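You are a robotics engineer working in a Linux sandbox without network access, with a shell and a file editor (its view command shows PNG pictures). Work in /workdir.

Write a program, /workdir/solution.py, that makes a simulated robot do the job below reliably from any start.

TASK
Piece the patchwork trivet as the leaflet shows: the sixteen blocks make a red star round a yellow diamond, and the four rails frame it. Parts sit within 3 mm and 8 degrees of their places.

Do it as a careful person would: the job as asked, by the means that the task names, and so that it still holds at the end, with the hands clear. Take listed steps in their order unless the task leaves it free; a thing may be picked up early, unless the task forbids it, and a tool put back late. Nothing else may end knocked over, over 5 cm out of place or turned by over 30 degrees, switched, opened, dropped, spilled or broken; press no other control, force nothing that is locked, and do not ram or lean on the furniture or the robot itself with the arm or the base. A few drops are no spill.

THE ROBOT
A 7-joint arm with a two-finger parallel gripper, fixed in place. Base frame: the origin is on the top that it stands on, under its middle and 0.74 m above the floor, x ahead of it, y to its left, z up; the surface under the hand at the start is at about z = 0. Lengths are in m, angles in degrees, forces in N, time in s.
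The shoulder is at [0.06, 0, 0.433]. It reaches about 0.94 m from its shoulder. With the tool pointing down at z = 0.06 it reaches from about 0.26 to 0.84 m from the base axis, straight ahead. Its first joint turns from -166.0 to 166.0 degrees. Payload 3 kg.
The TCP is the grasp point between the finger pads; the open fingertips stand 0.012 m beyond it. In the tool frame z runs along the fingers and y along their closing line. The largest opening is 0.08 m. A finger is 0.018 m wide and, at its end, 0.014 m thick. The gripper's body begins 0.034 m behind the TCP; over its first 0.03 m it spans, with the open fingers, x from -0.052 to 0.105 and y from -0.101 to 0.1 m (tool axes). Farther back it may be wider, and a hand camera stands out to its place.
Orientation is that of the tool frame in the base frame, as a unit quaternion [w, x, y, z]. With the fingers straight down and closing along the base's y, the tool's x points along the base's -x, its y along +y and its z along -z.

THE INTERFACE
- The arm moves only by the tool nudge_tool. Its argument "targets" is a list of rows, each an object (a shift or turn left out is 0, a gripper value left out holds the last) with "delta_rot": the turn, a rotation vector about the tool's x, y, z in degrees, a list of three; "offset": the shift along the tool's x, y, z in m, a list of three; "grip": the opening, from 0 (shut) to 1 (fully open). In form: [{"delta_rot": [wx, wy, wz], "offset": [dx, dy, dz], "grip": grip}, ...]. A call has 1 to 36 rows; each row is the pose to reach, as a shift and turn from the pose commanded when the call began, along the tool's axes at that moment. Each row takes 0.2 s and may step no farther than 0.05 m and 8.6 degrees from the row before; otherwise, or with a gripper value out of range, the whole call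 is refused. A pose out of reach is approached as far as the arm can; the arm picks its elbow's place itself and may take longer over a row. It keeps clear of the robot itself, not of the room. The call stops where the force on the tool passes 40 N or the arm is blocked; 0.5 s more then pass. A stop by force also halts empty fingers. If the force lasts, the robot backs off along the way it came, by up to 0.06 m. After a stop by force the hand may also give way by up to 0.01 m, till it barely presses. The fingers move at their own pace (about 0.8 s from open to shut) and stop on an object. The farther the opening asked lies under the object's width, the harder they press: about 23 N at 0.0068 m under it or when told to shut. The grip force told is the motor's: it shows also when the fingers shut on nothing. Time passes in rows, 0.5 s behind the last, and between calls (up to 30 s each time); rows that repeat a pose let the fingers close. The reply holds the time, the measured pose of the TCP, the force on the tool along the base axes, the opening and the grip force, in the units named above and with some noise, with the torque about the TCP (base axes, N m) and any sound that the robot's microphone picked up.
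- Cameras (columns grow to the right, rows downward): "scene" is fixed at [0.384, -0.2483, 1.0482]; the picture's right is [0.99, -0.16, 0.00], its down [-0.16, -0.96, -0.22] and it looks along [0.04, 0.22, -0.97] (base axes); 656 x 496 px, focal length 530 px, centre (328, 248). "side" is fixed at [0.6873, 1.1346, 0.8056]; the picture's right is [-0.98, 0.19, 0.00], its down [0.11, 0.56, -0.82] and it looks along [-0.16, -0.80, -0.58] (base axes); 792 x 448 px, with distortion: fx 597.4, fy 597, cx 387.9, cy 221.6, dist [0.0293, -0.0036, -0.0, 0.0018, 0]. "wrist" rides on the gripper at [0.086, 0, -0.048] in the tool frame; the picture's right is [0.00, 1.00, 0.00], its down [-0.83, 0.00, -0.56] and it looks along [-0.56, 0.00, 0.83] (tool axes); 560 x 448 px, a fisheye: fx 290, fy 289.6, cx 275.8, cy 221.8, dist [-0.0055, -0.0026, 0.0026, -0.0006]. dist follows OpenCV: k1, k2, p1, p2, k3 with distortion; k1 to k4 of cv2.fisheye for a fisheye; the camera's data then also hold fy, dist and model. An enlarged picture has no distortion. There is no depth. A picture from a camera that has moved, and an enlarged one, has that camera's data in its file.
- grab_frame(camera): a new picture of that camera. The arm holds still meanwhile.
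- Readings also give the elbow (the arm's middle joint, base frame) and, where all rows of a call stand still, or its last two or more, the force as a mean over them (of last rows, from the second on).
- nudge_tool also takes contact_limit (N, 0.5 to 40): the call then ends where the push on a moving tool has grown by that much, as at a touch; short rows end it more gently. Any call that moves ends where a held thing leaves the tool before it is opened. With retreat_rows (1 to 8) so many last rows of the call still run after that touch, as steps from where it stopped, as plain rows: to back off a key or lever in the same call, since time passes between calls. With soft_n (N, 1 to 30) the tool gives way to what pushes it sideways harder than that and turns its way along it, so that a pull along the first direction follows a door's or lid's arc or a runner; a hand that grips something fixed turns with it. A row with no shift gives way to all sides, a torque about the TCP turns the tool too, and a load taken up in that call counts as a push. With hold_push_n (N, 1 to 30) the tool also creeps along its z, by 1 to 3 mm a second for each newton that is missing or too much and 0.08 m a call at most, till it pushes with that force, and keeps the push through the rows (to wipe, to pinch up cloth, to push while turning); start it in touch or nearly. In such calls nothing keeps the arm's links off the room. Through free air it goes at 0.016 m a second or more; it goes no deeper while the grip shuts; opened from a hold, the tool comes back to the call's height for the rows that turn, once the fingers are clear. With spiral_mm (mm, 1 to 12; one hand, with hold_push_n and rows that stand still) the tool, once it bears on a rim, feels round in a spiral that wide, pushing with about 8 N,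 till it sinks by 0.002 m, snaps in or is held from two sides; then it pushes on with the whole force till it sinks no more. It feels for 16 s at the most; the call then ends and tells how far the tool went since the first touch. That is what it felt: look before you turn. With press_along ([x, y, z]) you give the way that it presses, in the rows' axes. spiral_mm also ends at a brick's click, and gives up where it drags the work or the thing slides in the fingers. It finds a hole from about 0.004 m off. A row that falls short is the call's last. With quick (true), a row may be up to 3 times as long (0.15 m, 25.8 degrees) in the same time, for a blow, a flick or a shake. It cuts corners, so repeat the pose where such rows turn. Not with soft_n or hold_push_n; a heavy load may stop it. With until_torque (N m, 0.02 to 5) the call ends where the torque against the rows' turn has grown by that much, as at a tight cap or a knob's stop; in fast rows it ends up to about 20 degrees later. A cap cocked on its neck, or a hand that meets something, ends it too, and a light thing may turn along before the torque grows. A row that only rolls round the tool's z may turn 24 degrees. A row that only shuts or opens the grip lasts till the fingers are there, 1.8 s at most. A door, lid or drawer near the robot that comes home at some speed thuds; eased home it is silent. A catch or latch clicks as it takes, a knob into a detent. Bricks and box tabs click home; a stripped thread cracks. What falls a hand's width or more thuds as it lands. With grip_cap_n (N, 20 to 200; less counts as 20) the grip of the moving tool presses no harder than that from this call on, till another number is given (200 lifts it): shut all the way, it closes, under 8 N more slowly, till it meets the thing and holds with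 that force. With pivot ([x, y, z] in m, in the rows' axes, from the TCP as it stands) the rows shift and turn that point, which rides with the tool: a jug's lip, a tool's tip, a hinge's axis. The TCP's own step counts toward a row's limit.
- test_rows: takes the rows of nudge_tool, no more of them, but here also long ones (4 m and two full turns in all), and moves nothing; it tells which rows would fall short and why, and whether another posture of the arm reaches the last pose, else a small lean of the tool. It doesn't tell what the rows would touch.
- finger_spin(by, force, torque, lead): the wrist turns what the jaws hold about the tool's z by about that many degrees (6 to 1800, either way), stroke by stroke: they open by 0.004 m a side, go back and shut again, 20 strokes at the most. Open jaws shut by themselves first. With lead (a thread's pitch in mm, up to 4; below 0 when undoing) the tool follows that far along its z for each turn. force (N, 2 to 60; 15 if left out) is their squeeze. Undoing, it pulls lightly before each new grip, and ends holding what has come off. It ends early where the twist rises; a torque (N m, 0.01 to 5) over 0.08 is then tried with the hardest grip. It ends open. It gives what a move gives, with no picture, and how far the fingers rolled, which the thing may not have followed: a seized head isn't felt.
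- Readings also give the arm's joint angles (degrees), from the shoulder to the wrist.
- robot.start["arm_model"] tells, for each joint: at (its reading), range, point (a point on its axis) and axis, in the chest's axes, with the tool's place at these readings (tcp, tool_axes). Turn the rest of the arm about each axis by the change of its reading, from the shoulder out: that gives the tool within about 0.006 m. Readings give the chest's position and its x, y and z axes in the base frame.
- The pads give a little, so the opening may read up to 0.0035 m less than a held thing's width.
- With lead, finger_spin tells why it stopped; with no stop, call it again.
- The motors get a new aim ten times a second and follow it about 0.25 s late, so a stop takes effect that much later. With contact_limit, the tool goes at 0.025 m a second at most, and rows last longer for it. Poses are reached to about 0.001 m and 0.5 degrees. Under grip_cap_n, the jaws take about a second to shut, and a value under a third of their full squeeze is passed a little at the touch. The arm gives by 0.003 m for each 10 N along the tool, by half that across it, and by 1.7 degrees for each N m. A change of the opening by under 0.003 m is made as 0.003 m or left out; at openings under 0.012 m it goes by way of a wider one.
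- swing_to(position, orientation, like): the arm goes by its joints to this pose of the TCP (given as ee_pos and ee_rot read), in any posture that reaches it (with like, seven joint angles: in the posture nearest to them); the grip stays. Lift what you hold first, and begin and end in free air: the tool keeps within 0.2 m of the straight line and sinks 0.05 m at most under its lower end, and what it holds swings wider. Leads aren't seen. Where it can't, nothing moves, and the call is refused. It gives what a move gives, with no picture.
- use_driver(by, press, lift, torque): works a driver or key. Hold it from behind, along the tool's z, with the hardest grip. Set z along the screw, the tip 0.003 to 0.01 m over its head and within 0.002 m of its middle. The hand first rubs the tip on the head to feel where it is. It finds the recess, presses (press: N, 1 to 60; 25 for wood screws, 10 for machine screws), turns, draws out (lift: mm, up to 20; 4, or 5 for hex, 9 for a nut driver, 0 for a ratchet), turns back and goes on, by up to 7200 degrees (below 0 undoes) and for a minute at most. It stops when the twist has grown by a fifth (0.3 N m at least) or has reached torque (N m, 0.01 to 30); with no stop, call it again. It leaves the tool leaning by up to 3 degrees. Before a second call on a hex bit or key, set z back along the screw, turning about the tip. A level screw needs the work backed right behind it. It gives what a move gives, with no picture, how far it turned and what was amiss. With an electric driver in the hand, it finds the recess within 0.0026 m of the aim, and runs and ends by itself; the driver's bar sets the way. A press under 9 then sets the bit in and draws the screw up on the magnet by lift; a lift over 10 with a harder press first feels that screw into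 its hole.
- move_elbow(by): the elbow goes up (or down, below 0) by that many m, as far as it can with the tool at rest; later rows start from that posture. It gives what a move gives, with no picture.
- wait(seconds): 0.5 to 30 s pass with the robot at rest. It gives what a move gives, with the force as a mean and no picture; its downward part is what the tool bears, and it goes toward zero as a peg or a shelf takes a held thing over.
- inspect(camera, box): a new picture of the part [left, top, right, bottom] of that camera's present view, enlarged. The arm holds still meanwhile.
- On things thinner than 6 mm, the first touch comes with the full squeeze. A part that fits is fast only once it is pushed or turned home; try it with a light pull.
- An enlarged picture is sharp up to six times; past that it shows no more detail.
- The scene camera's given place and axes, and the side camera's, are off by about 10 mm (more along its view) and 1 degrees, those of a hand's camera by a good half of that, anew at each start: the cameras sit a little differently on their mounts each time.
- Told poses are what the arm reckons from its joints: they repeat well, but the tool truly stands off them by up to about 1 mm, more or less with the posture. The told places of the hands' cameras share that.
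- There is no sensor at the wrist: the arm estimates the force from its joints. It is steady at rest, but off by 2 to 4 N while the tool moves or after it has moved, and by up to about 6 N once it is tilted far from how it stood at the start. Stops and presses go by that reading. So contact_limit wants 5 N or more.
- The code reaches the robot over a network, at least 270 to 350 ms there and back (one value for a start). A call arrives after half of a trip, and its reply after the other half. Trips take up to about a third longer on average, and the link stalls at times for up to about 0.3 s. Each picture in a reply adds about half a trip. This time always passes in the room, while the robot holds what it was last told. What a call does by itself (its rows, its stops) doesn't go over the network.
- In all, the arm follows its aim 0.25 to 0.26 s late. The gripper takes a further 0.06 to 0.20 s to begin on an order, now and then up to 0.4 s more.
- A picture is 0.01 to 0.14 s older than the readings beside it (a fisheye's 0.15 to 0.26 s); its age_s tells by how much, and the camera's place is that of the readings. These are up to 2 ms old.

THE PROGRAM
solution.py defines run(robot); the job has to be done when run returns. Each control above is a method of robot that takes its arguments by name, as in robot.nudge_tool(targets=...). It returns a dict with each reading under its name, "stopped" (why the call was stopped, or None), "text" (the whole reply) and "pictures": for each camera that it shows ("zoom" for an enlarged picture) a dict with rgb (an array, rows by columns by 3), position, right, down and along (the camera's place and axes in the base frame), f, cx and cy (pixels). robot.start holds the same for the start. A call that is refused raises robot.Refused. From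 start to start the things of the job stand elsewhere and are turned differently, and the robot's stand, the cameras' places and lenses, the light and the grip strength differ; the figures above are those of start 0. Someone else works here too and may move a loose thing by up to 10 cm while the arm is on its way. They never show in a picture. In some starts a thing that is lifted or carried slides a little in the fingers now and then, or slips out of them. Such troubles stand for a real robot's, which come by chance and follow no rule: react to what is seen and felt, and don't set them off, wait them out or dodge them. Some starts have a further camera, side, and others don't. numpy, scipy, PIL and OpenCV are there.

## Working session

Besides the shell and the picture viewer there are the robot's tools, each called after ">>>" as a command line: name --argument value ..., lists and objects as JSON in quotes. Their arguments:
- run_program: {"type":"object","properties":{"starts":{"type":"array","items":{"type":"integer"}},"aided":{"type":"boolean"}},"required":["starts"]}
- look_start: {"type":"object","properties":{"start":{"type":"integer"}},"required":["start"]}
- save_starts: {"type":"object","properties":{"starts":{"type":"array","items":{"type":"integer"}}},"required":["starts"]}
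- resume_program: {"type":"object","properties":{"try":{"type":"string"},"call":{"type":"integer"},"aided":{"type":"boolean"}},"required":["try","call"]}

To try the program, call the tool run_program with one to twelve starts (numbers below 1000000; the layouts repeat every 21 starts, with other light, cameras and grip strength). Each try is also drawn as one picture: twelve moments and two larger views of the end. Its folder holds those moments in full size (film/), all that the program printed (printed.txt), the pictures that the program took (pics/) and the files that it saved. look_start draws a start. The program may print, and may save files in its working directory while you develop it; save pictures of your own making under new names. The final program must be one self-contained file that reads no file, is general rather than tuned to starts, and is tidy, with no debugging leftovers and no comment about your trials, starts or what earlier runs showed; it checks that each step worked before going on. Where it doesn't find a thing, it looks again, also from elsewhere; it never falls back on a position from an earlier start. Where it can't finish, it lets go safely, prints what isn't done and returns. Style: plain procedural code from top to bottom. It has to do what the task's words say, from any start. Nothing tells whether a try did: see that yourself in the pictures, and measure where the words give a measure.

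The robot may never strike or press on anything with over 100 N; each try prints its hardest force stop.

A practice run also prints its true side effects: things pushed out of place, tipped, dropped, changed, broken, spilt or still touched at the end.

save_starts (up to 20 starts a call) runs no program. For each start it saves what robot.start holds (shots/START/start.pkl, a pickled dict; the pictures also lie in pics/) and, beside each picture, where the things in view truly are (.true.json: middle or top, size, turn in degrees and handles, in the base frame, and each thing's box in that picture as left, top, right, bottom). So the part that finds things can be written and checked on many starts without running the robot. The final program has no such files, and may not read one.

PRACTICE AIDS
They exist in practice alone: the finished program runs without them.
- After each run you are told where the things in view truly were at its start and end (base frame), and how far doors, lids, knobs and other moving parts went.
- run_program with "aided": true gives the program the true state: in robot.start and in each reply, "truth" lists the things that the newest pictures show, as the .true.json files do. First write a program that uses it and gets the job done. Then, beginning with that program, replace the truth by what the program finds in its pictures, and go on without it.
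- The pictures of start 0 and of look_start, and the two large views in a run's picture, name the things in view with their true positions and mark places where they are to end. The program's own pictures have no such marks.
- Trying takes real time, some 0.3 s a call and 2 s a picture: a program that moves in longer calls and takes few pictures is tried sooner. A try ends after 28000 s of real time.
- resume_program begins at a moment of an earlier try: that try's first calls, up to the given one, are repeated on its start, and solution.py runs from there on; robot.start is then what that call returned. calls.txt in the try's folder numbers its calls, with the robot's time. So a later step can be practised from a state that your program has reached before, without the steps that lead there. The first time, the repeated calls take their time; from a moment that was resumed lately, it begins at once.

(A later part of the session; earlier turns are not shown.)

```bash
cd /workdir && cat src/f_arm.py
```

```text
# ---------------------------------------------------------------- the arm's kinematics

def load_arm(start):
    model, chest = start["arm_model"], np.array(start["chest position"])
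    points, axes = np.array(model["point"]) + chest, np.array(model["axis"])
    axes /= np.linalg.norm(axes, axis=1, keepdims=True)
    twists = np.zeros((7, 4, 4))
    for twist, point, axis in zip(twists, points, axes):
        twist[:3, :3], twist[:3, 3] = np.cross(np.eye(3), axis), np.cross(point, axis)
    tool = pose(model["tcp"] + chest)
    tool[:3, :3] = Rotation.from_matrix(np.transpose(model["tool_axes"])).as_matrix()
    wrist, forearm, across = points[4], -axes[4], axes[5]
    balls = [(4, wrist + forearm * a + across * b, r) for a, b, r in (
        (0, 0, 0.056), (0, 0.075, 0.058), (0.08, 0.09, 0.046), (0.16, 0.07, 0.05), (0.24, 0.01, 0.06), (0.33, 0, 0.062))]
    balls += [(6, carry(tool, at), r) for *at, r in (
        (0, 0, -0.14, 0.047), (0, 0, -0.2, 0.047), (0, 0, -0.255, 0.047), (0.03, -0.06, -0.135, 0.034))]
    S["arm"] = {"points": points, "axes": axes, "twists": twists, "tool": tool, "balls": balls,
                "at": np.array(model["at"]), "limits": np.transpose(model["range"])}


def chain(joints):
    """For joint angles (N, 7): how each link has moved from the model's posture, and the hand's pose."""
    arm, T, links = S["arm"], np.eye(4), []
    for twist, angle in zip(arm["twists"], np.radians(joints - arm["at"]).T[..., None, None]):
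        T = T @ (np.eye(4) + np.sin(angle) * twist + (1 - np.cos(angle)) * (twist @ twist))
        links.append(T)
    return links, T @ arm["tool"]


def solve_arm(hands, joints, elbow_up=False):
    """Joint angles near the given ones that reach the poses and keep off the limits, and which of them do."""
    arm = S["arm"]
    low, high = arm["limits"] + [[8], [-8]]
    upright = np.array([0, 0, 2e-5, 0, 0, 0, 0])
    for step in range(30):
        links, reached = chain(joints)
        turn = Rotation.from_matrix(hands[:, :3, :3] @ reached[:, :3, :3].transpose(0, 2, 1)).as_rotvec()
        error = np.hstack([hands[:, :3, 3] - reached[:, :3, 3], 0.3 * turn])
        axes = np.stack([T[:, :3, :3] @ axis for T, axis in zip(links, arm["axes"])], 1)
        points = np.stack([T[:, :3, :3] @ point + T[:, :3, 3] for T, point in zip(links, arm["points"])], 1)
        slopes = np.concatenate([np.cross(axes, reached[:, None, :3, 3] - points), 0.3 * axes], 2)
        excess = np.radians(np.clip(joints, low, high) - joints)
        pull = upright * (elbow_up and step < 22)
        weight = 0.02 * (excess != 0) + pull + (2e-3 if step < 8 else 1e-4)
        wish = slopes @ error[..., None] + (0.02 * excess - pull * np.radians(joints))[..., None]
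        change = np.linalg.solve(slopes @ slopes.transpose(0, 2, 1) + weight[..., None] * np.eye(7), wish)[..., 0]
        joints = joints + np.degrees(change) / np.maximum(1, np.abs(change).max(1, keepdims=True) / 0.4)
    return joints, (np.abs(error).max(1) < 0.001) & (np.abs(excess).max(1) < 0.06)


def first_guesses(hands):
    """Postures to solve from: the plain one, with the last joint wound either way, and the wrist flipped either way."""
    angle, guesses = azimuth(hands[:, :3, 3]), []
    for aside, flip, wound in ((0, 0, 20), (0, 0, -110), (20, 145, -45), (-20, -145, -45)):
        last = wrap(angle + aside + 180 - yaw_of(hands) - flip - wound / 2 + 22) + wound / 2 - 22
        guesses.append(np.column_stack(np.broadcast_arrays(angle + aside, 30, 0, 135, flip, 20, last)))
    return np.array(guesses, float)


# ---------------------------------------------------------------- room round the hand

BODY_POINTS = np.vstack([box_points(low, high, 0.019) for low, high in HAND_BOXES])
FINGER_POINTS = np.vstack([box_points((-0.009, 0, -0.009), (0.009, 0.0145, TIP), 0.009),
                           box_points((-0.0105, 0.01, -0.034), (0.0105, 0.027, -0.017), 0.018)])


def part_points(kind, T):
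    return carry(T, box_points(*box_of(kind, T)[1:], 0.015))


def stand_distance(points):
    column = np.hypot(radius_of(points), np.maximum(points[..., 2] - SHOULDER[2], 0)) - COLUMN_RADIUS
    pedestal = np.maximum(np.linalg.norm(points[..., :2], axis=-1) - PEDESTAL_RADIUS, points[..., 2] - PLATE[0][2])
    return np.minimum.reduce([box_distance(points, np.eye(4), *np.array(PLATE)), column, pedestal])


def board_boxes(board):
    boxes = [(board, np.array([-BOARD_HALF, -BOARD_HALF, -BOARD_THICK]), np.array([BOARD_HALF, BOARD_HALF, 0]))]
    for (x, y), (radius, height, _) in free_pegs():
        r = radius + 0.001
        boxes.append((board @ pose((x, y, 0)), np.array([-r, -r, 0]), np.array([r, r, height])))
    return boxes + seated_boxes(board)


def loose_boxes(but=None):
    boxes = (box_of(part["kind"], part["at"]) for part in S["parts"] if part is not but)
    return [(T, low - 0.0015, high + 0.0015) for T, low, high in boxes]


def low_distance(points, boxes):
    """Distance from each point to the nearest of the boxes, where it is under 0.03."""
    flat = points.reshape(-1, 3)
    distance = np.full(len(flat), 0.03)
    index = np.flatnonzero(flat[:, 2] < 0.085)
    x, y = flat[index, 0], flat[index, 1]
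    for T, low, high in boxes:
        reach = np.linalg.norm(low) + 0.03
        near = index[(abs(x - T[0, 3]) < reach) & (abs(y - T[1, 3]) < reach)]
        if len(near):
            distance[near] = np.minimum(distance[near], box_distance(flat[near], T, low, high))
    return distance.reshape(points.shape[:-1])


def hand_room(hands, opening, load=None, touching=False, target=None, board=None):
    """Spare room round the hand's body with its load, and round the fingers, for each pose.

    load holds points of the carried part in the hand's frame; when touching, it may rest on low things.
    target is the loose part that the fingers go for.
    """
    boxes = board_boxes(S["board"] if board is None else board) if "board" in S else []
    others = boxes + loose_boxes(target)
    wary = 0.0 if S["calibrated"] else 0.015
    points = carry_all(hands, BODY_POINTS)
    body = np.minimum.reduce([low_distance(points, boxes + loose_boxes()) - 0.004, floor_distance(points) - 0.004,
                              tall_distance(points) - 0.007 - wary, stand_distance(points) - 0.004]).min(1)
    if load is not None:
        points = carry_all(hands, load)
        body = np.minimum(body, np.minimum(tall_distance(points) + 0.006 * touching, stand_distance(points) - 0.003).min(1))
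        if not touching:
            body = np.minimum(body, np.minimum(low_distance(points, others), floor_distance(points)).min(1) - 0.004)
    finger = FINGER_POINTS + np.reshape(opening, (-1, 1, 1)) * (0, 0.5, 0)
    points = carry_all(hands, np.concatenate([finger, finger * (1, -1, 1)], 1))
    fingers = np.minimum.reduce([low_distance(points, others), points[..., 2],
                                 tall_distance(points) + 0.003 - wary, stand_distance(points) - 0.004]).min(1)
    return body, fingers


def arm_room(joints):
    links, _ = chain(joints)
    room = np.inf
    for link, centre, radius in S["arm"]["balls"]:
        points = links[link][:, :3, :3] @ centre + links[link][:, :3, 3]
        room = np.minimum(room, np.minimum(tall_distance(points) - 0.012, stand_distance(points)) - radius)
    return room


def rate_ways(ways, opening, load=None, target=None, board=None):
    """How awkward each way is (inf if it cannot be done), and the joint angles at its start.

    A way is a few hand poses joined by straight moves, from free air down to the work.
    Poses that have failed before are shunned.
    """
    ways = np.asarray(ways)
    count = len(ways)
    opening = np.broadcast_to(opening, count)
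    load = None if load is None else np.broadcast_to(load, (count, *load.shape[-2:]))
    body, fingers, alive = np.full(count, np.inf), np.full(count, np.inf), np.arange(count)
    cost, start = np.full(count, np.inf), np.zeros((count, 7))
    for k in reversed(range(ways.shape[1])):
        room = hand_room(ways[alive, k], opening[alive], None if load is None else load[alive], k > 0, target, board)
        body[alive], fingers[alive] = np.minimum(body[alive], room[0]), np.minimum(fingers[alive], room[1])
        alive = alive[(body[alive] > 0) & (fingers[alive] > 0)]
        if not len(alive):
            return cost, start
    guesses = first_guesses(ways[alive, -1])
    tiled = np.tile(ways[alive], (len(guesses), 1, 1, 1))
    joints, good = solve_arm(tiled[:, -1], guesses.reshape(-1, 7), elbow_up=True)
    room = arm_room(joints)
    for k in reversed(range(ways.shape[1] - 1)):
        before = joints
        joints, reached = solve_arm(tiled[:, k], joints)
        good &= reached & (np.abs(joints - before).max(1) < 30)
        room = np.minimum(room, arm_room(joints))
    margin = np.abs(joints[:, None] - S["arm"]["limits"]).min((1, 2))
    posture = np.abs(joints[:, 2]) / 25 + np.abs(joints[:, 4]) / 100 + np.clip(1 - margin / 20, 0, 1) + np.clip(1 - room / 0.02, 0, 1)
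    posture = np.where(good & (room > 0), posture, np.inf).reshape(len(guesses), -1)
    start[alive] = joints.reshape(len(guesses), -1, 7)[posture.argmin(0), np.arange(len(alive))]
    cost[alive] = posture.min(0) + np.clip(1 - body[alive] / 0.015, 0, 1) + np.clip(1 - fingers[alive] / 0.005, 0, 1)
    for shunned in S["shunned"]:
        gap = np.abs(ways - shunned)[..., :3, :]
        cost += 2.5 * ((gap[..., 3].max(-1) < 0.012) & (gap[..., :3].max((-2, -1)) < 0.15)).any(1)
    return cost, start


# ---------------------------------------------------------------- moving

def note(reply):
    """Keep a reply's readings, in the frame that the hand camera's places are told in. Returns why it stopped."""
    w, x, y, z = reply["ee_rot"]
    hand = pose(reply["ee_pos"] + S["shift"])
    hand[:3, :3] = Rotation.from_quat([x, y, z, w]).as_matrix()
    S.update(hand=hand, joints=np.array(reply["joint angles"]), opening=reply["grip_width"])
    return reply["stopped"]


def rows_through(goals, step):
    rows, last = [], np.eye(4)
    for goal in inverse(S["hand"]) @ goals:
        leg = inverse(last) @ goal
        count = int(max(np.linalg.norm(leg[:3, 3]) / step, np.linalg.norm(rotation_of(leg)) / 6)) + 1
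        for share in np.arange(1, count + 1) / count:
            T = last @ pose(leg[:3, 3] * share, rotation_of(leg) * share)
            rows.append({"offset": T[:3, 3].tolist(), "delta_rot": rotation_of(T).tolist()})
        last = goal
    return rows


def move(*goals, step=0.02, **options):
    """Straight moves through the goals. Returns why the arm stopped short, if it did."""
    rows = rows_through(goals, step)
    stopped = note(S["robot"].nudge_tool(targets=rows[:36], **options))
    return move(goals[-1], step=step, **options) if len(rows) > 36 and not stopped else stopped


def feel(goal, force=7, step=0.0012):
    """A slow straight move that ends at a touch. Returns whether there was one: felt, or shown by the hand staying above the goal."""
    return bool(move(goal, step=step, contact_limit=force)) or S["hand"][2, 3] > goal[2, 3] + 0.0025


def set_grip(opening):
    return note(S["robot"].nudge_tool(targets=[{"grip": float(np.clip(opening / FULL_OPEN, 0, 1))}]))


def held_points():
    return part_points(S["held"]["kind"], S["held"]["at"]) if S["held"] else None


def room_along(postures):
    """Least spare room while the joints go straight from each posture to the next."""
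    steps = [np.linspace(a, b, int((np.abs(b - a) * (1, 1, 1, 1, 0.5, 0.5, 0.25)).max()) + 2) for a, b in zip(postures, postures[1:])]
    joints = np.vstack(steps)
    body, fingers = hand_room(chain(joints)[1], S["opening"], held_points())
    return min(body.min(), fingers.min() - 0.004, arm_room(joints).min())


def route(start, end, rise, middle, timing):
    """Postures from start to end on which the hand keeps its height.

    It may rise on the way, keep to a middle radius, and turn early or late (timing under or over 1).
    """
    a, b = chain(np.array([start, end]))[1][:, :3, 3]
    radii = radius_of(np.array([a, b]))
    legs = int(max(np.ptp(radii) / 0.15, abs(end[0] - start[0]) / 50, np.abs(end - start)[2:6].max() / 60)) + 1
    shares = np.linspace(0, 1, max(legs, 3 if middle or timing != 1 else 1) + 1)
    shares = shares if rise else shares[1:-1]
    if not len(shares):
        return [start, end]
    joints = start + (end - start) * shares[:, None]
    joints[:, 6] = start[6] + (end[6] - start[6]) * shares ** timing
    hands = chain(joints)[1]
    for hand, share in zip(hands, shares):
        radius = middle if middle and 0 < share < 1 else radii[0] + share * (radii[1] - radii[0])
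        hand[:3, 3] = polar(radius, azimuth(hand[:3, 3]), a[2] + share * (b[2] - a[2]) + rise)
    return [start, *solve_arm(hands, joints)[0], end]


def swing(hand, posture):
    x, y, z, w = Rotation.from_matrix(hand[:3, :3]).as_quat().tolist()
    stopped = note(S["robot"].swing_to(position=(hand[:3, 3] - S["shift"]).tolist(), orientation=[w, x, y, z], like=posture.tolist()))
    if stopped:
        raise RuntimeError(stopped)


def back_off():
    """Leave a cramped place by a short straight move, outwards or upwards. Returns whether there was room for one."""
    outward = np.array(polar(1, azimuth(S["hand"][:3, 3]), 0)) - (SHOULDER[0], 0, 0)
    steps = [(0.06, 0.015), (0.04, 0.04), (0, 0.05), (-0.04, 0.04)]
    for out, up in steps if radius_of(S["hand"][:3, 3]) < 0.4 else steps[::-1]:
        hands = np.array([pose((outward * out + (0, 0, up)) * share) @ S["hand"] for share in (0, 0.25, 0.5, 0.75, 1)])
        room = np.minimum(*hand_room(hands, S["opening"], held_points()))
        if room[1:].min() > min(room[0], 0.002) - 0.001:
            return not move(hands[-1], step=0.012, contact_limit=15)
    return False


def travel(goal, joints):
    """Go through free air to the goal in the given posture, as low as there is room for and the arm allows."""
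    rises = (0, 0.025, 0.06, 0.12, 0.2, 0.3)
    for attempt, lowest in enumerate((0, 1, 0, 2, 3)):
        if attempt in (2, 4):
            back_off()
        start = S["joints"]
        wanted = min(room_along([start, start]) - 0.002, room_along([joints, joints]) - 0.002, 0.006)
        routes = (route(start, joints, rise, middle, timing) for rise in rises[lowest:]
                  for middle in (None, 0.42, 0.32)[lowest % 2:] for timing in (1, 4, 0.25))
        postures = next((r for r in routes if room_along(r) > wanted), None)
        if postures is None:
            continue
        try:
            for posture, hand in zip(postures[1:], [*chain(np.array(postures))[1][1:-1], goal]):
                swing(hand, posture)
            return
        except S["robot"].Refused:
            continue
    S["shunned"].append(goal)
    raise RuntimeError("no free route")


def look(point=None, half=None):
    """A picture from the hand camera: all of it, or enlarged to what lies within half of the point."""
    if point is None:
        picture = S["robot"].grab_frame(camera="wrist")["pictures"]["wrist"]
    else:
        lens = dict(S["lens"], told=S["hand"] @ camera_on_hand())
        rows, columns = lens["rgb"].shape[:2]
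        centre = np.clip(project(lens, np.array(point)), 20, (columns - 20, rows - 20))
        span = max(47, lens["focal"][0] * np.arctan2(half, np.linalg.norm(camera_of(lens)[:3, 3] - point)))
        box = np.clip([centre - span, centre + span], 0, (columns, rows)).astype(int).ravel().tolist()
        picture = S["robot"].inspect(camera="wrist", box=box)["pictures"]["zoom"]
    view = make_view(picture, S["opening"])
    S["shift"] = S["shift"] + 0.15 * (view["hand"][:3, 3] - S["hand"][:3, 3])
    S["hand"] = view["hand"]
    return view


def viewing_pose(point, yaw, lean, distance):
    """The hand pose whose camera looks straight at the point."""
    hand = hand_pose((0, 0, 0), yaw, lean)
    return pose(point - carry(hand @ camera_on_hand(), (0, 0, distance))) @ hand


def nearly_at(hand):
    step = inverse(S["hand"]) @ hand
    return (np.linalg.norm(step[..., :3, 3], axis=-1) < 0.025) & (Rotation.from_matrix(step[..., :3, :3]).magnitude() < np.radians(22))


def detour(hands, joints):
    """What it costs to get to each pose; staying where the hand is counts as a gain."""
    return np.where(nearly_at(hands), -0.5, np.abs(joints - S["joints"]).max(1) / 300)


def go_to_best(hands, costs):
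    """Travel to the handiest of the poses that the arm can get to. Returns whether it did."""
    awkward, joints = rate_ways(np.array(hands)[:, None], S["opening"], held_points())
    total = awkward + costs + np.abs(joints - S["joints"]).max(1) / 200
    for index in np.argsort(total)[:4]:
        if np.isfinite(total[index]):
            try:
                travel(hands[index], joints[index])
                return True
            except RuntimeError:
                continue
    return False
```

```bash
cd /workdir && cat src/g_survey.py
```

```text
# ---------------------------------------------------------------- getting to know the table

SWEEP_RADIUS, SWEEP_HEIGHT, SWEEP_END = 0.47, 0.36, 100  # beyond that azimuth a post stands on the plate


def sweep_to(angle):
    """Go to a high pose at this azimuth, the camera looking almost straight down. Returns whether the arm got there."""
    return go_to_best([hand_pose(polar(SWEEP_RADIUS, angle, SWEEP_HEIGHT), angle + 270, 25)], 0)


def find_board_roughly():
    """Find the board in the scene camera's picture or else from above; the arm ends high up."""
    move(raised(S["hand"], max(0.0, SWEEP_HEIGHT - S["hand"][2, 3])), step=0.04)
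    view = make_view(S["robot"].grab_frame(camera="scene")["pictures"]["scene"], 0)
    view["usable"] = np.ones(view["rgb"].shape[:2], np.uint8)
    board, score = spot_board(view, (0.4, 0.05), 0.4, range(0, 90, 6))
    for angle in (10, 50, -30, 90, -70):
        if score < 0.65 and sweep_to(angle):
            board, score = spot_board(look(), S["hand"][:2, 3], 0.3, range(0, 90, 6))
    if score < 0.65:
        raise RuntimeError("the board is nowhere to be seen")
    return board


def sweep(middle):
    """Overlapping views from above, along an arc across the board's azimuth."""
    angles = np.arange(min(middle + 60, SWEEP_END), middle - 75, -10)
    views = [look() for angle in angles[::-1 if azimuth(S["hand"][:3, 3]) < middle else 1] if sweep_to(angle)]
    if len(views) < 5:
        raise RuntimeError("cannot get above the table")
    return views


def best_board(views, near):
    """The board's pose from the one of the views that is closest to it."""
    view = min(views, key=lambda v: np.linalg.norm(v["told"][:2, 3] - near[:2, 3]))
    board, _ = spot_board(view, near[:2, 3], 0.1, range(0, 90, 3))
    return levelled(fit_board(view, board, (0.008, 0.004, 0.003), (0.01, 0.01, 0.01, 1, 1, 4))[0], S["level"])


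def tip_height(hand):
    """Height of the fingertips' lowest edge."""
    return carry(hand, [(-0.009, 0, TIP), (0.009, 0, TIP)])[:, 2].min()


def touch_down(lowest, force=7):
    """Feel straight down, the fingertips going no lower than given. The height at which they touch, or None."""
    touched = feel(raised(S["hand"], lowest - tip_height(S["hand"])), force)
    return tip_height(S["hand"]) if touched else None


def view_board_all_round():
    """Close views of the board from several sides, and its pose in each."""
    views, boards = [], []
    for turn, aside, distance in ((270, 0.06, 0.2), (350, 0, 0.24), (270, -0.07, 0.28), (180, 0.07, 0.24), (100, 0, 0.24), (180, -0.06, 0.18)):
        centre = S["board"][:3, 3]
        choices = [(change, farther) for change in (0, -15, 15, -30) for farther in (0, 0.05, 0.1, 0.18)]
        hands = [viewing_pose(centre, azimuth(centre) + turn + change, 0, distance + farther) @ pose((0, aside, 0)) for change, farther in choices]
        if go_to_best(hands, np.array([abs(change) / 20 + farther * 10 for change, farther in choices])):
            view = look(centre, 0.14)
            board, score = spot_board(view, centre, 0.12, yaw_of(S["board"]) + np.arange(-30, 31, 2))
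            board, share = fit_board(view, board, (0.006, 0.003, 0.002, 0.0015), (0.01, 0.01, 0.01, 2, 2, 3))
            if score > 0.3 and share > 0.55:
                views.append(view)
                boards.append(board)
                S["board"] = levelled(board, S["level"])
    return views, boards


def feel_level():
    """Measure the height of the board's face by a touch between its pegs."""
    set_grip(0)
    for attempt in range(3):
        above = S["board"][:3, 3] + (0, 0, 0.05)
        if go_to_best([hand_pose(above, yaw_of(S["board"]) + turn) for turn in range(0, 360, 90)], 0) and board_is_there(look()):
            feel(raised(S["hand"], -0.028), step=0.005)
            height = touch_down(S["level"] - 0.008)
            move(raised(S["hand"], 0.06))
            if height is not None and abs(height - S["level"]) < 0.004:
                S["level"] = height
                return
        find_board_again()


def calibrate():
    """Measure how the camera sits on the hand. The views must agree, which they do only if the board has stayed put."""
    for attempt in range(4):
        views, boards = view_board_all_round()
        if len(views) < 4:
            continue
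        mount, board, error = solve_mount(views, boards)
        if error < 0.0009:
            boards = [view["told"] @ mount @ inverse(camera_of(view)) @ T for view, T in zip(views, boards)]
            S.update(mount=mount, board=board, calibrated=True)
            feel_level()
            S["mount"] = solve_mount(views, boards)[0]
            return find_board_again()
    raise RuntimeError("the views of the board do not agree")


def begin(robot):
    start = robot.start
    lens = make_view(start["pictures"]["wrist"], start["grip_width"])
    S.clear()
    S.update(robot=robot, lens=lens, shift=lens["hand"][:3, 3] - start["ee_pos"], mount=np.eye(4), calibrated=False,
             level=BOARD_THICK, seats=seats(), parts=[], held=None, shunned=[], slid=np.zeros(3))
    load_arm(start)
    note(start)


def face_leaflet():
    """Turn the board's frame so that its top is the side on which the leaflet stands."""
    frames = [S["board"] @ spin(turn) for turn in range(0, 360, 90)]
    beyond = [(x, 0.27, 0.12) for x in (-0.06, 0, 0.06)]
    S["board"] = min(frames, key=lambda T: tall_distance(carry(T, beyond)).mean())


def list_parts(views):
    S["parts"] = agreed_parts([part for view in views for part in find_parts(view, view["told"][:3, 3], 0.5)])


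def survey():
    """Map the table, calibrate the camera and list the loose parts."""
    board = find_board_roughly()
    views = sweep(azimuth(board[:3, 3]))
    S["board"] = S["board as mapped"] = best_board(views, board)
    build_map(views)
    calibrate()
    for view in views:
        view.pop("usable", None)
    build_map(views)
    face_leaflet()
    list_parts(views)


# ---------------------------------------------------------------- looking again

def view_from_above(point, distance, half, earlier):
    """A picture of what lies round the point, from the handiest side that the earlier views were not taken from; or None."""
    choices = [(yaw, lean, farther) for yaw in range(0, 360, 30) for lean in (0, 20) for farther in (0, 0.08)]
    hands = np.array([viewing_pose(point, yaw, lean, distance + farther) for yaw, lean, farther in choices])
    costs = np.array([(20 - lean) / 60 + farther * 10 for _, lean, farther in choices])
    costs += [0 if in_sight(carry(hand, CAMERA_AT), point) else 5 for hand in hands]
    for view in earlier:
        costs += 3 * (abs(wrap(yaw_of(hands) - yaw_of(view["hand"]))) < 50)
    return look(point, half) if go_to_best(hands, costs) else None


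def held_boxes(view):
    return [box_of(S["held"]["kind"], view["hand"] @ S["held"]["at"])] if S["held"] else []


def board_is_there(view):
    """Check the board's pose against a picture, and take up small changes."""
    board, share = fit_board(view, S["board"], (0.003, 0.0015), (0.0008, 0.0008, 0.0007, 0.1, 0.1, 0.25), held_boxes(view))
    if share < 0.55 or apart(board, S["board"]) > 0.002:
        return False
    S["board"] = levelled(board, S["level"])
    return True


def find_board_again():
    """Look for the board from above until two pictures in a row agree on it."""
    last, sure = [], False
    for attempt in range(6):
        view = view_from_above(S["board"][:3, 3], 0.22 if sure else 0.28, 0.16 if sure else 0.26, last)
        if view is None:
            break
        last = [view]
        if sure and board_is_there(view):
            return
        board, score = spot_board(view, S["board"][:3, 3], 0.13, yaw_of(S["board"]) + np.arange(-36, 37, 3))
        board, share = fit_board(view, board, (0.007, 0.004, 0.002, 0.0015), (0.006, 0.006, 0.0006, 0.1, 0.1, 3), held_boxes(view))
        sure = score > 0.25 and share > 0.55
        if sure:
            S["board"] = levelled(board, S["level"])
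    raise RuntimeError("the board is lost")


def any_loose(kind):
    """Whether a loose part is known that is of this kind, or may be."""
    return any(part["kind"] in (kind, *UNNAMED) for part in S["parts"])


def search_near(point, kind):
    """Look round a point from three sides, for a part of this kind above all."""
    point = np.array([point[0], point[1], S["level"]])
    views = []
    for distance in (0.26, 0.22, 0.28):
        view = view_from_above(point, distance, 0.24 if kind == "rail" else 0.17, views)
        views += [view] if view else []
    sightings = [part for view in views for part in find_parts(view, point, 0.2)]
    at = tumbled_block(views, point) if kind != "rail" and len(views) > 1 else None
    if at is not None:
        others = [part for part in sightings if apart(part["at"], at) > 0.025]
        if tilt_of(at) > 10 or len(others) == len(sightings):
            sightings = others + [{"kind": "tumbled", "at": at, "doubt": 0.0}]
    remember(sightings)


def search_everywhere(kind):
    """Sweep the table anew, then look more closely at the board and round the robot's stand."""
    find_board_again()
    centre = S["board"][:3, 3]
    list_parts(sweep(azimuth(centre)))
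    for point in [centre] + [polar(0.24, azimuth(centre) + angle, 0) for angle in (-55, -20, -85, 30)]:
        if not any_loose(kind):
            search_near(point, kind)
```

```bash
cd /workdir && cat src/h_job.py
```

```text
# ---------------------------------------------------------------- picking

def grasp(turn, along, lean, depth):
    """A hand pose in a part's frame: the fingertips' lowest edge is depth under its top and along from its middle."""
    hand = hand_pose((0, 0, 0), 0, lean)
    edge = carry(hand, (-0.009 * np.clip(lean / 30, -1, 1), 0, TIP))
    return spin(turn) @ pose((along - edge[0], 0, -depth - tip_height(hand))) @ hand


def fine_grasps(kind):
    """Shallow grasps, from which a part can be let down beside its neighbours: poses and costs, by turn and variant."""
    if kind == "rail":
        turns, shifts, depth = (0, 180), (0, 0.02, 0.04, 0.06), 0.007
    else:
        turns, shifts, depth = (0, 90, 180, 270), (0, -0.009, 0.009), 0.0055
    variants = [(along, lean) for along in shifts for lean in (0, -12, 12, 25, 40)]
    hands = [[grasp(turn, along, lean, depth + abs(lean) * 4e-5) for along, lean in variants] for turn in turns]
    return np.array(hands), np.array([[abs(along) / max(shifts) + abs(lean) / 8 for along, lean in variants]] * len(turns))


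def coarse_grasps(kind):
    """Grasps at any lean, and for blocks at any turn, to bring a part out of an awkward place."""
    turns, shifts = ((0, 180), np.arange(-0.08, 0.09, 0.02)) if kind == "rail" else (range(0, 360, 15), (0, -0.007, 0.007, -0.014, 0.014))
    choices = [(turn, along, lean, depth) for turn in turns for along in shifts for lean in (0, -12, 15, 30, 40, 50, 57)
               for depth in (0.009, 0.006) if turn % 90 == 0 or abs(along) < 0.01]
    costs = [1.5 * (turn % 45 > 0) + 1.0 * (turn % 90 > 0) + 0.6 * abs(along) / max(shifts) + abs(lean) / 60 + 0.5 * (depth < 0.008)
             for turn, along, lean, depth in choices]
    return np.array([grasp(*choice) for choice in choices]), np.array(costs)


def turning_grasps():
    """Grasps by a block's near end with the hand leaning far over, from which it can be stood on an edge."""
    return np.array([grasp(turn, -0.01, 50, 0.009) for turn in range(0, 360, 90)]), np.zeros(4)


def grip_widths(kind, hands):
    """How wide a part is along the closing line, for hand poses in its frame."""
    return 2 * np.abs(hands[:, :2, 1]) @ half_size(kind)[:2]


def plan_pick(part, grasps, costs):
    """The best way to take the part with one of the grasps, or None."""
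    kind, at = part["kind"], part["at"]
    if tilt_of(at) < 2.5:
        at = levelled(at, at[2, 3])
    grasps, costs = grasps[np.isfinite(costs)], costs[np.isfinite(costs)]
    hands, widths = at @ grasps, grip_widths(kind, grasps)
    load = carry_all(inverse(grasps), part_points(kind, np.eye(4)))
    outward = pose(np.array(polar(0.06, azimuth(at[:3, 3]), 0.038)) - (SHOULDER[0], 0, 0))
    hovers = ((0, raised(hands, 0.055)), (0.4, outward @ hands), (0.5, raised(hands, 0.025) @ pose((0, 0, -0.05))))
    best = None
    for (hover_cost, hover), (gap_cost, gap) in itertools.product(hovers, ((0, 0.012), (0.6, 0.006))):
        worth = np.flatnonzero(costs + hover_cost + gap_cost < (best["cost"] if best else np.inf))
        if not len(worth):
            continue
        ways = np.stack([hover, raised(hands, 0.022), hands], 1)[worth]
        awkward, joints = rate_ways(ways, widths[worth] + gap, load[worth], part)
        total = awkward + costs[worth] + hover_cost + gap_cost + detour(ways[:, 0], joints)
        k = total.argmin()
        if total[k] < (best["cost"] if best else np.inf):
            best = {"cost": total[k], "way": ways[k], "joints": joints[k], "at": at, "width": widths[worth[k]], "gap": gap}
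    return best


def in_reach(way):
    return "would fall short" not in S["robot"].test_rows(targets=rows_through(way, 0.02))


def look_at_part(part):
    """Measure the part and its neighbours from close by. Returns whether it is where it was thought to be."""
    kind, point = part["kind"], part["at"][:3, 3]
    view = look(point, 0.13 if kind == "rail" else 0.075)
    sightings = find_parts(view, point, 0.09)
    own = [seen for seen in sightings if seen["kind"] == kind and apart(seen["at"], part["at"]) < 0.018]
    own = own[0] if own else measure_part(view, kind, part["at"])
    remember(sightings)
    if own:
        part.update(own)
    return bool(own)


def look_again_for(part):
    forget(part)
    search_near(part["at"][:3, 3], part["kind"])


def holding():
    return S["opening"] > 0.012


def hover_over(part, grasps, costs):
    """Bring the shut fingers above the part and measure it from there. Returns the plan for taking it, or None."""
    if S["opening"] > 0.003:
        set_grip(0)
    looked = False
    for attempt in range(5):
        plan = plan_pick(part, grasps, costs)
        if plan is None:
            return None
        if looked and nearly_at(plan["way"][0]):
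            if in_reach(plan["way"]):
                return plan
            S["shunned"].append(plan["way"][-1])
            continue
        S["shunned"].append(plan["way"][-1])
        if not nearly_at(plan["way"][0]):
            travel(plan["way"][0], plan["joints"])
        looked = part["kind"] == "tumbled" or look_at_part(part)
        if not looked:  # the shut fingers may hide it
            set_grip(plan["width"] + plan["gap"])
            looked = look_at_part(part)
            set_grip(0)
        if not looked:
            look_again_for(part)
            return None
        S["shunned"].pop()
    return None


def feel_top(part, plan):
    """Correct the part's pose by a touch on its top, as a picture tells its height too roughly. Returns whether it was felt."""
    hover, low, hand = plan["way"]
    depth = -tip_height(inverse(plan["at"]) @ hand)
    if move(hover, low, raised(hand, depth + 0.006)) or not feel(raised(hand, depth - 0.008)):
        return False
    part["at"] = along_sight(plan["at"], part["eye"], tip_height(inverse(plan["at"]) @ S["hand"]))
    move(part["at"] @ inverse(plan["at"]) @ raised(hand, depth + 0.004))
    return True


def close_on(part, plan):
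    """Go down from above the part and grip it. Returns whether that worked."""
    in_hand = inverse(plan["way"][-1]) @ plan["at"]
    if part["kind"] != "tumbled" and not feel_top(part, plan):
        return False
    hand = part["at"] @ inverse(in_hand)
    set_grip(plan["width"] + plan["gap"])
    if part["kind"] == "tumbled" and move(*plan["way"][:2], contact_limit=10):
        return False
    if feel(hand, step=0.003) and S["hand"][2, 3] > hand[2, 3] + 0.0015:
        return False
    if set_grip(0) or not 2 * half_size(part["kind"])[1] - 0.004 < S["opening"] < plan["width"] + 0.003:
        set_grip(plan["width"] + plan["gap"])
        return False
    in_hand[[0, 2], 3] = (inverse(S["hand"]) @ part["at"])[[0, 2], 3]
    S["held"] = {"kind": part["kind"], "at": in_hand}
    forget(part)
    return True


def pick(part, grasps, costs):
    """Take the part with the best of the grasps. Returns whether the hand now holds it."""
    plan = hover_over(part, grasps, costs)
    if plan is None:
        return False
    hover, low, hand = plan["way"]
    taken = close_on(part, plan)
    stopped = move(raised(S["hand"], low[2, 3] - S["hand"][2, 3]), hover, step=0.012)
    if not stopped and not nearly_at(hover):
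        stopped = move(hover, step=0.012)
    if stopped or taken and not holding():
        raise RuntimeError(stopped or "the part slipped out")
    if not taken:
        S["shunned"].append(hand)
        find_board_again()
        look_again_for(part)
    return taken


def measure_grip():
    """Measure how the part sits in the fingers, as it may have slid. Returns whether it is fit to be seated so."""
    kind, in_hand = S["held"]["kind"], S["held"]["at"]
    view = look(carry(S["hand"], (0.05 if kind == "rail" else 0.01, 0, 0.008)), 0.05)
    spread = (0.004, 0.0004, 0.003, 0.3, 3, 0.6) if abs(in_hand[1, 1]) > 0.7 else (0.0004, 0.004, 0.003, 3, 0.3, 0.6)
    best = 0.6, None
    for pitch in (0, -10, 10, -22, 22, -36, 36):
        for x, z in itertools.product((0, -0.006, 0.006, -0.012, 0.012), (0, 0.003)):
            guess = pose((x, 0, z + 0.01), (0, pitch, 0)) @ pose((0, 0, -0.01)) @ in_hand
            T, share = fit_part(view, kind, view["hand"] @ guess, (0.004, 0.003, 0.002, 0.001), spread, 0.0002, held=True)
            if share > best[0] + 0.02:
                best = share, inverse(view["hand"]) @ T
        if best[0] > 0.68:
            break
    if best[1] is None:
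        return False
    at, rise = best[1], (inverse(best[1]) @ in_hand)[2, 3]
    if kind != "rail" and abs(rise) < 0.0012:  # it has not slid, and the touch told its height better than a picture does
        at = along_sight(at, np.array(CAMERA_AT), rise)
    S["held"]["at"] = at
    return tilt_of(at @ inverse(in_hand)) < 6 and tip_height(inverse(at)) < -0.0012


# ---------------------------------------------------------------- setting a part aside, to take it anew

def mapped_surface(points):
    """For each set of points: the height under them if it is all flat and low (else nan), and that of its highest bump."""
    heights = S["heights"][map_cell(points)]
    least, low, middle, high, most = np.percentile(heights, (0, 10, 50, 90, 100), axis=-1)
    return np.where((least > -0.015) & (most < 0.016) & (high - low < 0.005), middle, np.nan), most - middle


def free_places(kind):
    """Poses on the table with room all round for a part, the handiest first, and their costs."""
    hx, hy, _ = half_size(kind)
    ticks = np.arange(-0.45, 0.46, 0.025)
    spots = np.stack(np.meshgrid(ticks, ticks, [0]), -1).reshape(-1, 3) + S["board"][:3, 3]
    spots = spots[(radius_of(spots) > 0.31) & (radius_of(spots) < 0.68)]
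    places = np.array([pose(spot, (0, 0, turn)) for spot in spots for turn in range(0, 360, 30)])
    around = carry_all(places, box_points((-hx - 0.024, -hy - 0.024, 0), (hx + 0.024, hy + 0.024, 0), 0.012))
    room = np.minimum(low_distance(around, board_boxes(S["board"]) + loose_boxes()), tall_distance(around) - 0.05).min(1)
    places[:, 2, 3], bump = mapped_surface(around)
    costs = 4 * abs(radius_of(places[:, :3, 3]) - 0.45) + 300 * np.maximum(bump - 0.003, 0)
    costs += sum(weight * np.linalg.norm(places[:, :2, 3] - T[:2, 3], axis=1) for weight, T in ((3, S["board"]), (2, S["hand"])))
    free = np.flatnonzero(np.isfinite(places[:, 2, 3]) & (room > 0.004))
    free = free[np.argsort(costs[free])[:500]]
    return places[free], costs[free]


def lower_till_touch():
    """Lower the held part until it rests on something."""
    lowest = carry(S["hand"], held_points())[:, 2].min()
    touched = feel(raised(S["hand"], min(0.0, 0.014 - lowest)), step=0.005) or feel(raised(S["hand"], -0.035), step=0.002)
    if not touched or not holding():
        raise RuntimeError("the part could not be set down")


def lower_at_free_place(pitches, then=()):
    """Rest the held part on a free place, pitched by the first of the angles that leaves the hand room.

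    There must also be room for the hand to lean by each of the angles in then.
    """
    places, costs = free_places(S["held"]["kind"])
    for pitch in pitches if len(places) else ():
        hands = places @ inverse(S["held"]["at"]) @ pose(turn=(0, -pitch, 0))
        points = carry_all(hands, held_points())
        hands[:, :3, 3] += places[:, :3, 3] - np.column_stack([points[..., :2].mean(1), points[..., 2].min(1)])
        ways = np.stack([raised(hands, 0.055), raised(hands, 0.02), hands] + [hands @ pose(turn=(0, lean, 0)) for lean in then], 1)
        awkward, joints = rate_ways(ways, S["opening"], held_points())
        best = (awkward + costs + np.abs(joints - S["joints"]).max(1) / 200).argmin()
        if np.isfinite(awkward[best]):
            travel(ways[best, 0], joints[best])
            lower_till_touch()
            return
    raise RuntimeError("there is no room to set the part down")


def release():
    """Open the fingers a little. Returns where the part was."""
    at = S["hand"] @ S["held"]["at"]
    set_grip(S["opening"] + 0.012)
    S["held"] = None
    return at


def set_aside(pitches=(0, 10, -10, 20, -20, 30, -30, 40, -40, 50, -50)):
    """Put the held part down where there is room on all sides, and see how it lies."""
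    kind = S["held"]["kind"]
    lower_at_free_place(pitches)
    at = release()
    move(raised(S["hand"], 0.055))
    if kind in UNNAMED:
        set_grip(0)
        search_near(at[:3, 3], kind)
    else:
        top = part_points(kind, at)[:, 2].min() + half_size(kind)[2]
        S["parts"].append({"kind": kind, "at": levelled(at, top), "doubt": 1.0})


def turn_over():
    """Stand the held, upside-down block on an edge, grip it anew leaning the other way, and lay it down face up."""
    lower_at_free_place((88, 84, 80), then=(25, 50, 70))
    at = release()
    middle = carry(at, (0, 0, -BLOCK_THICK / 2))
    stopped = move(hand_pose(middle + (0, 0, 0.014), yaw_of(S["hand"]), 35), step=0.005, contact_limit=12) or set_grip(0)
    if stopped or not holding():
        raise RuntimeError("the block did not stay on its edge")
    S["held"] = {"kind": "blank", "at": inverse(S["hand"]) @ at}
    move(raised(S["hand"], 0.045), step=0.012)
    set_aside((170, 160, 150, 140, 130))


def move_out(part):
    """Take the part in any way that works and set it down in the open, face up if possible. Returns whether there was a way."""
    if part["kind"] == "blank" and plan_pick(part, *turning_grasps()):
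        if pick(part, *turning_grasps()):
            turn_over()
        return True
    grasps, costs = coarse_grasps(part["kind"])
    if not plan_pick(part, grasps, costs):
        return False
    if pick(part, grasps, costs):
        set_aside()
    return True
```

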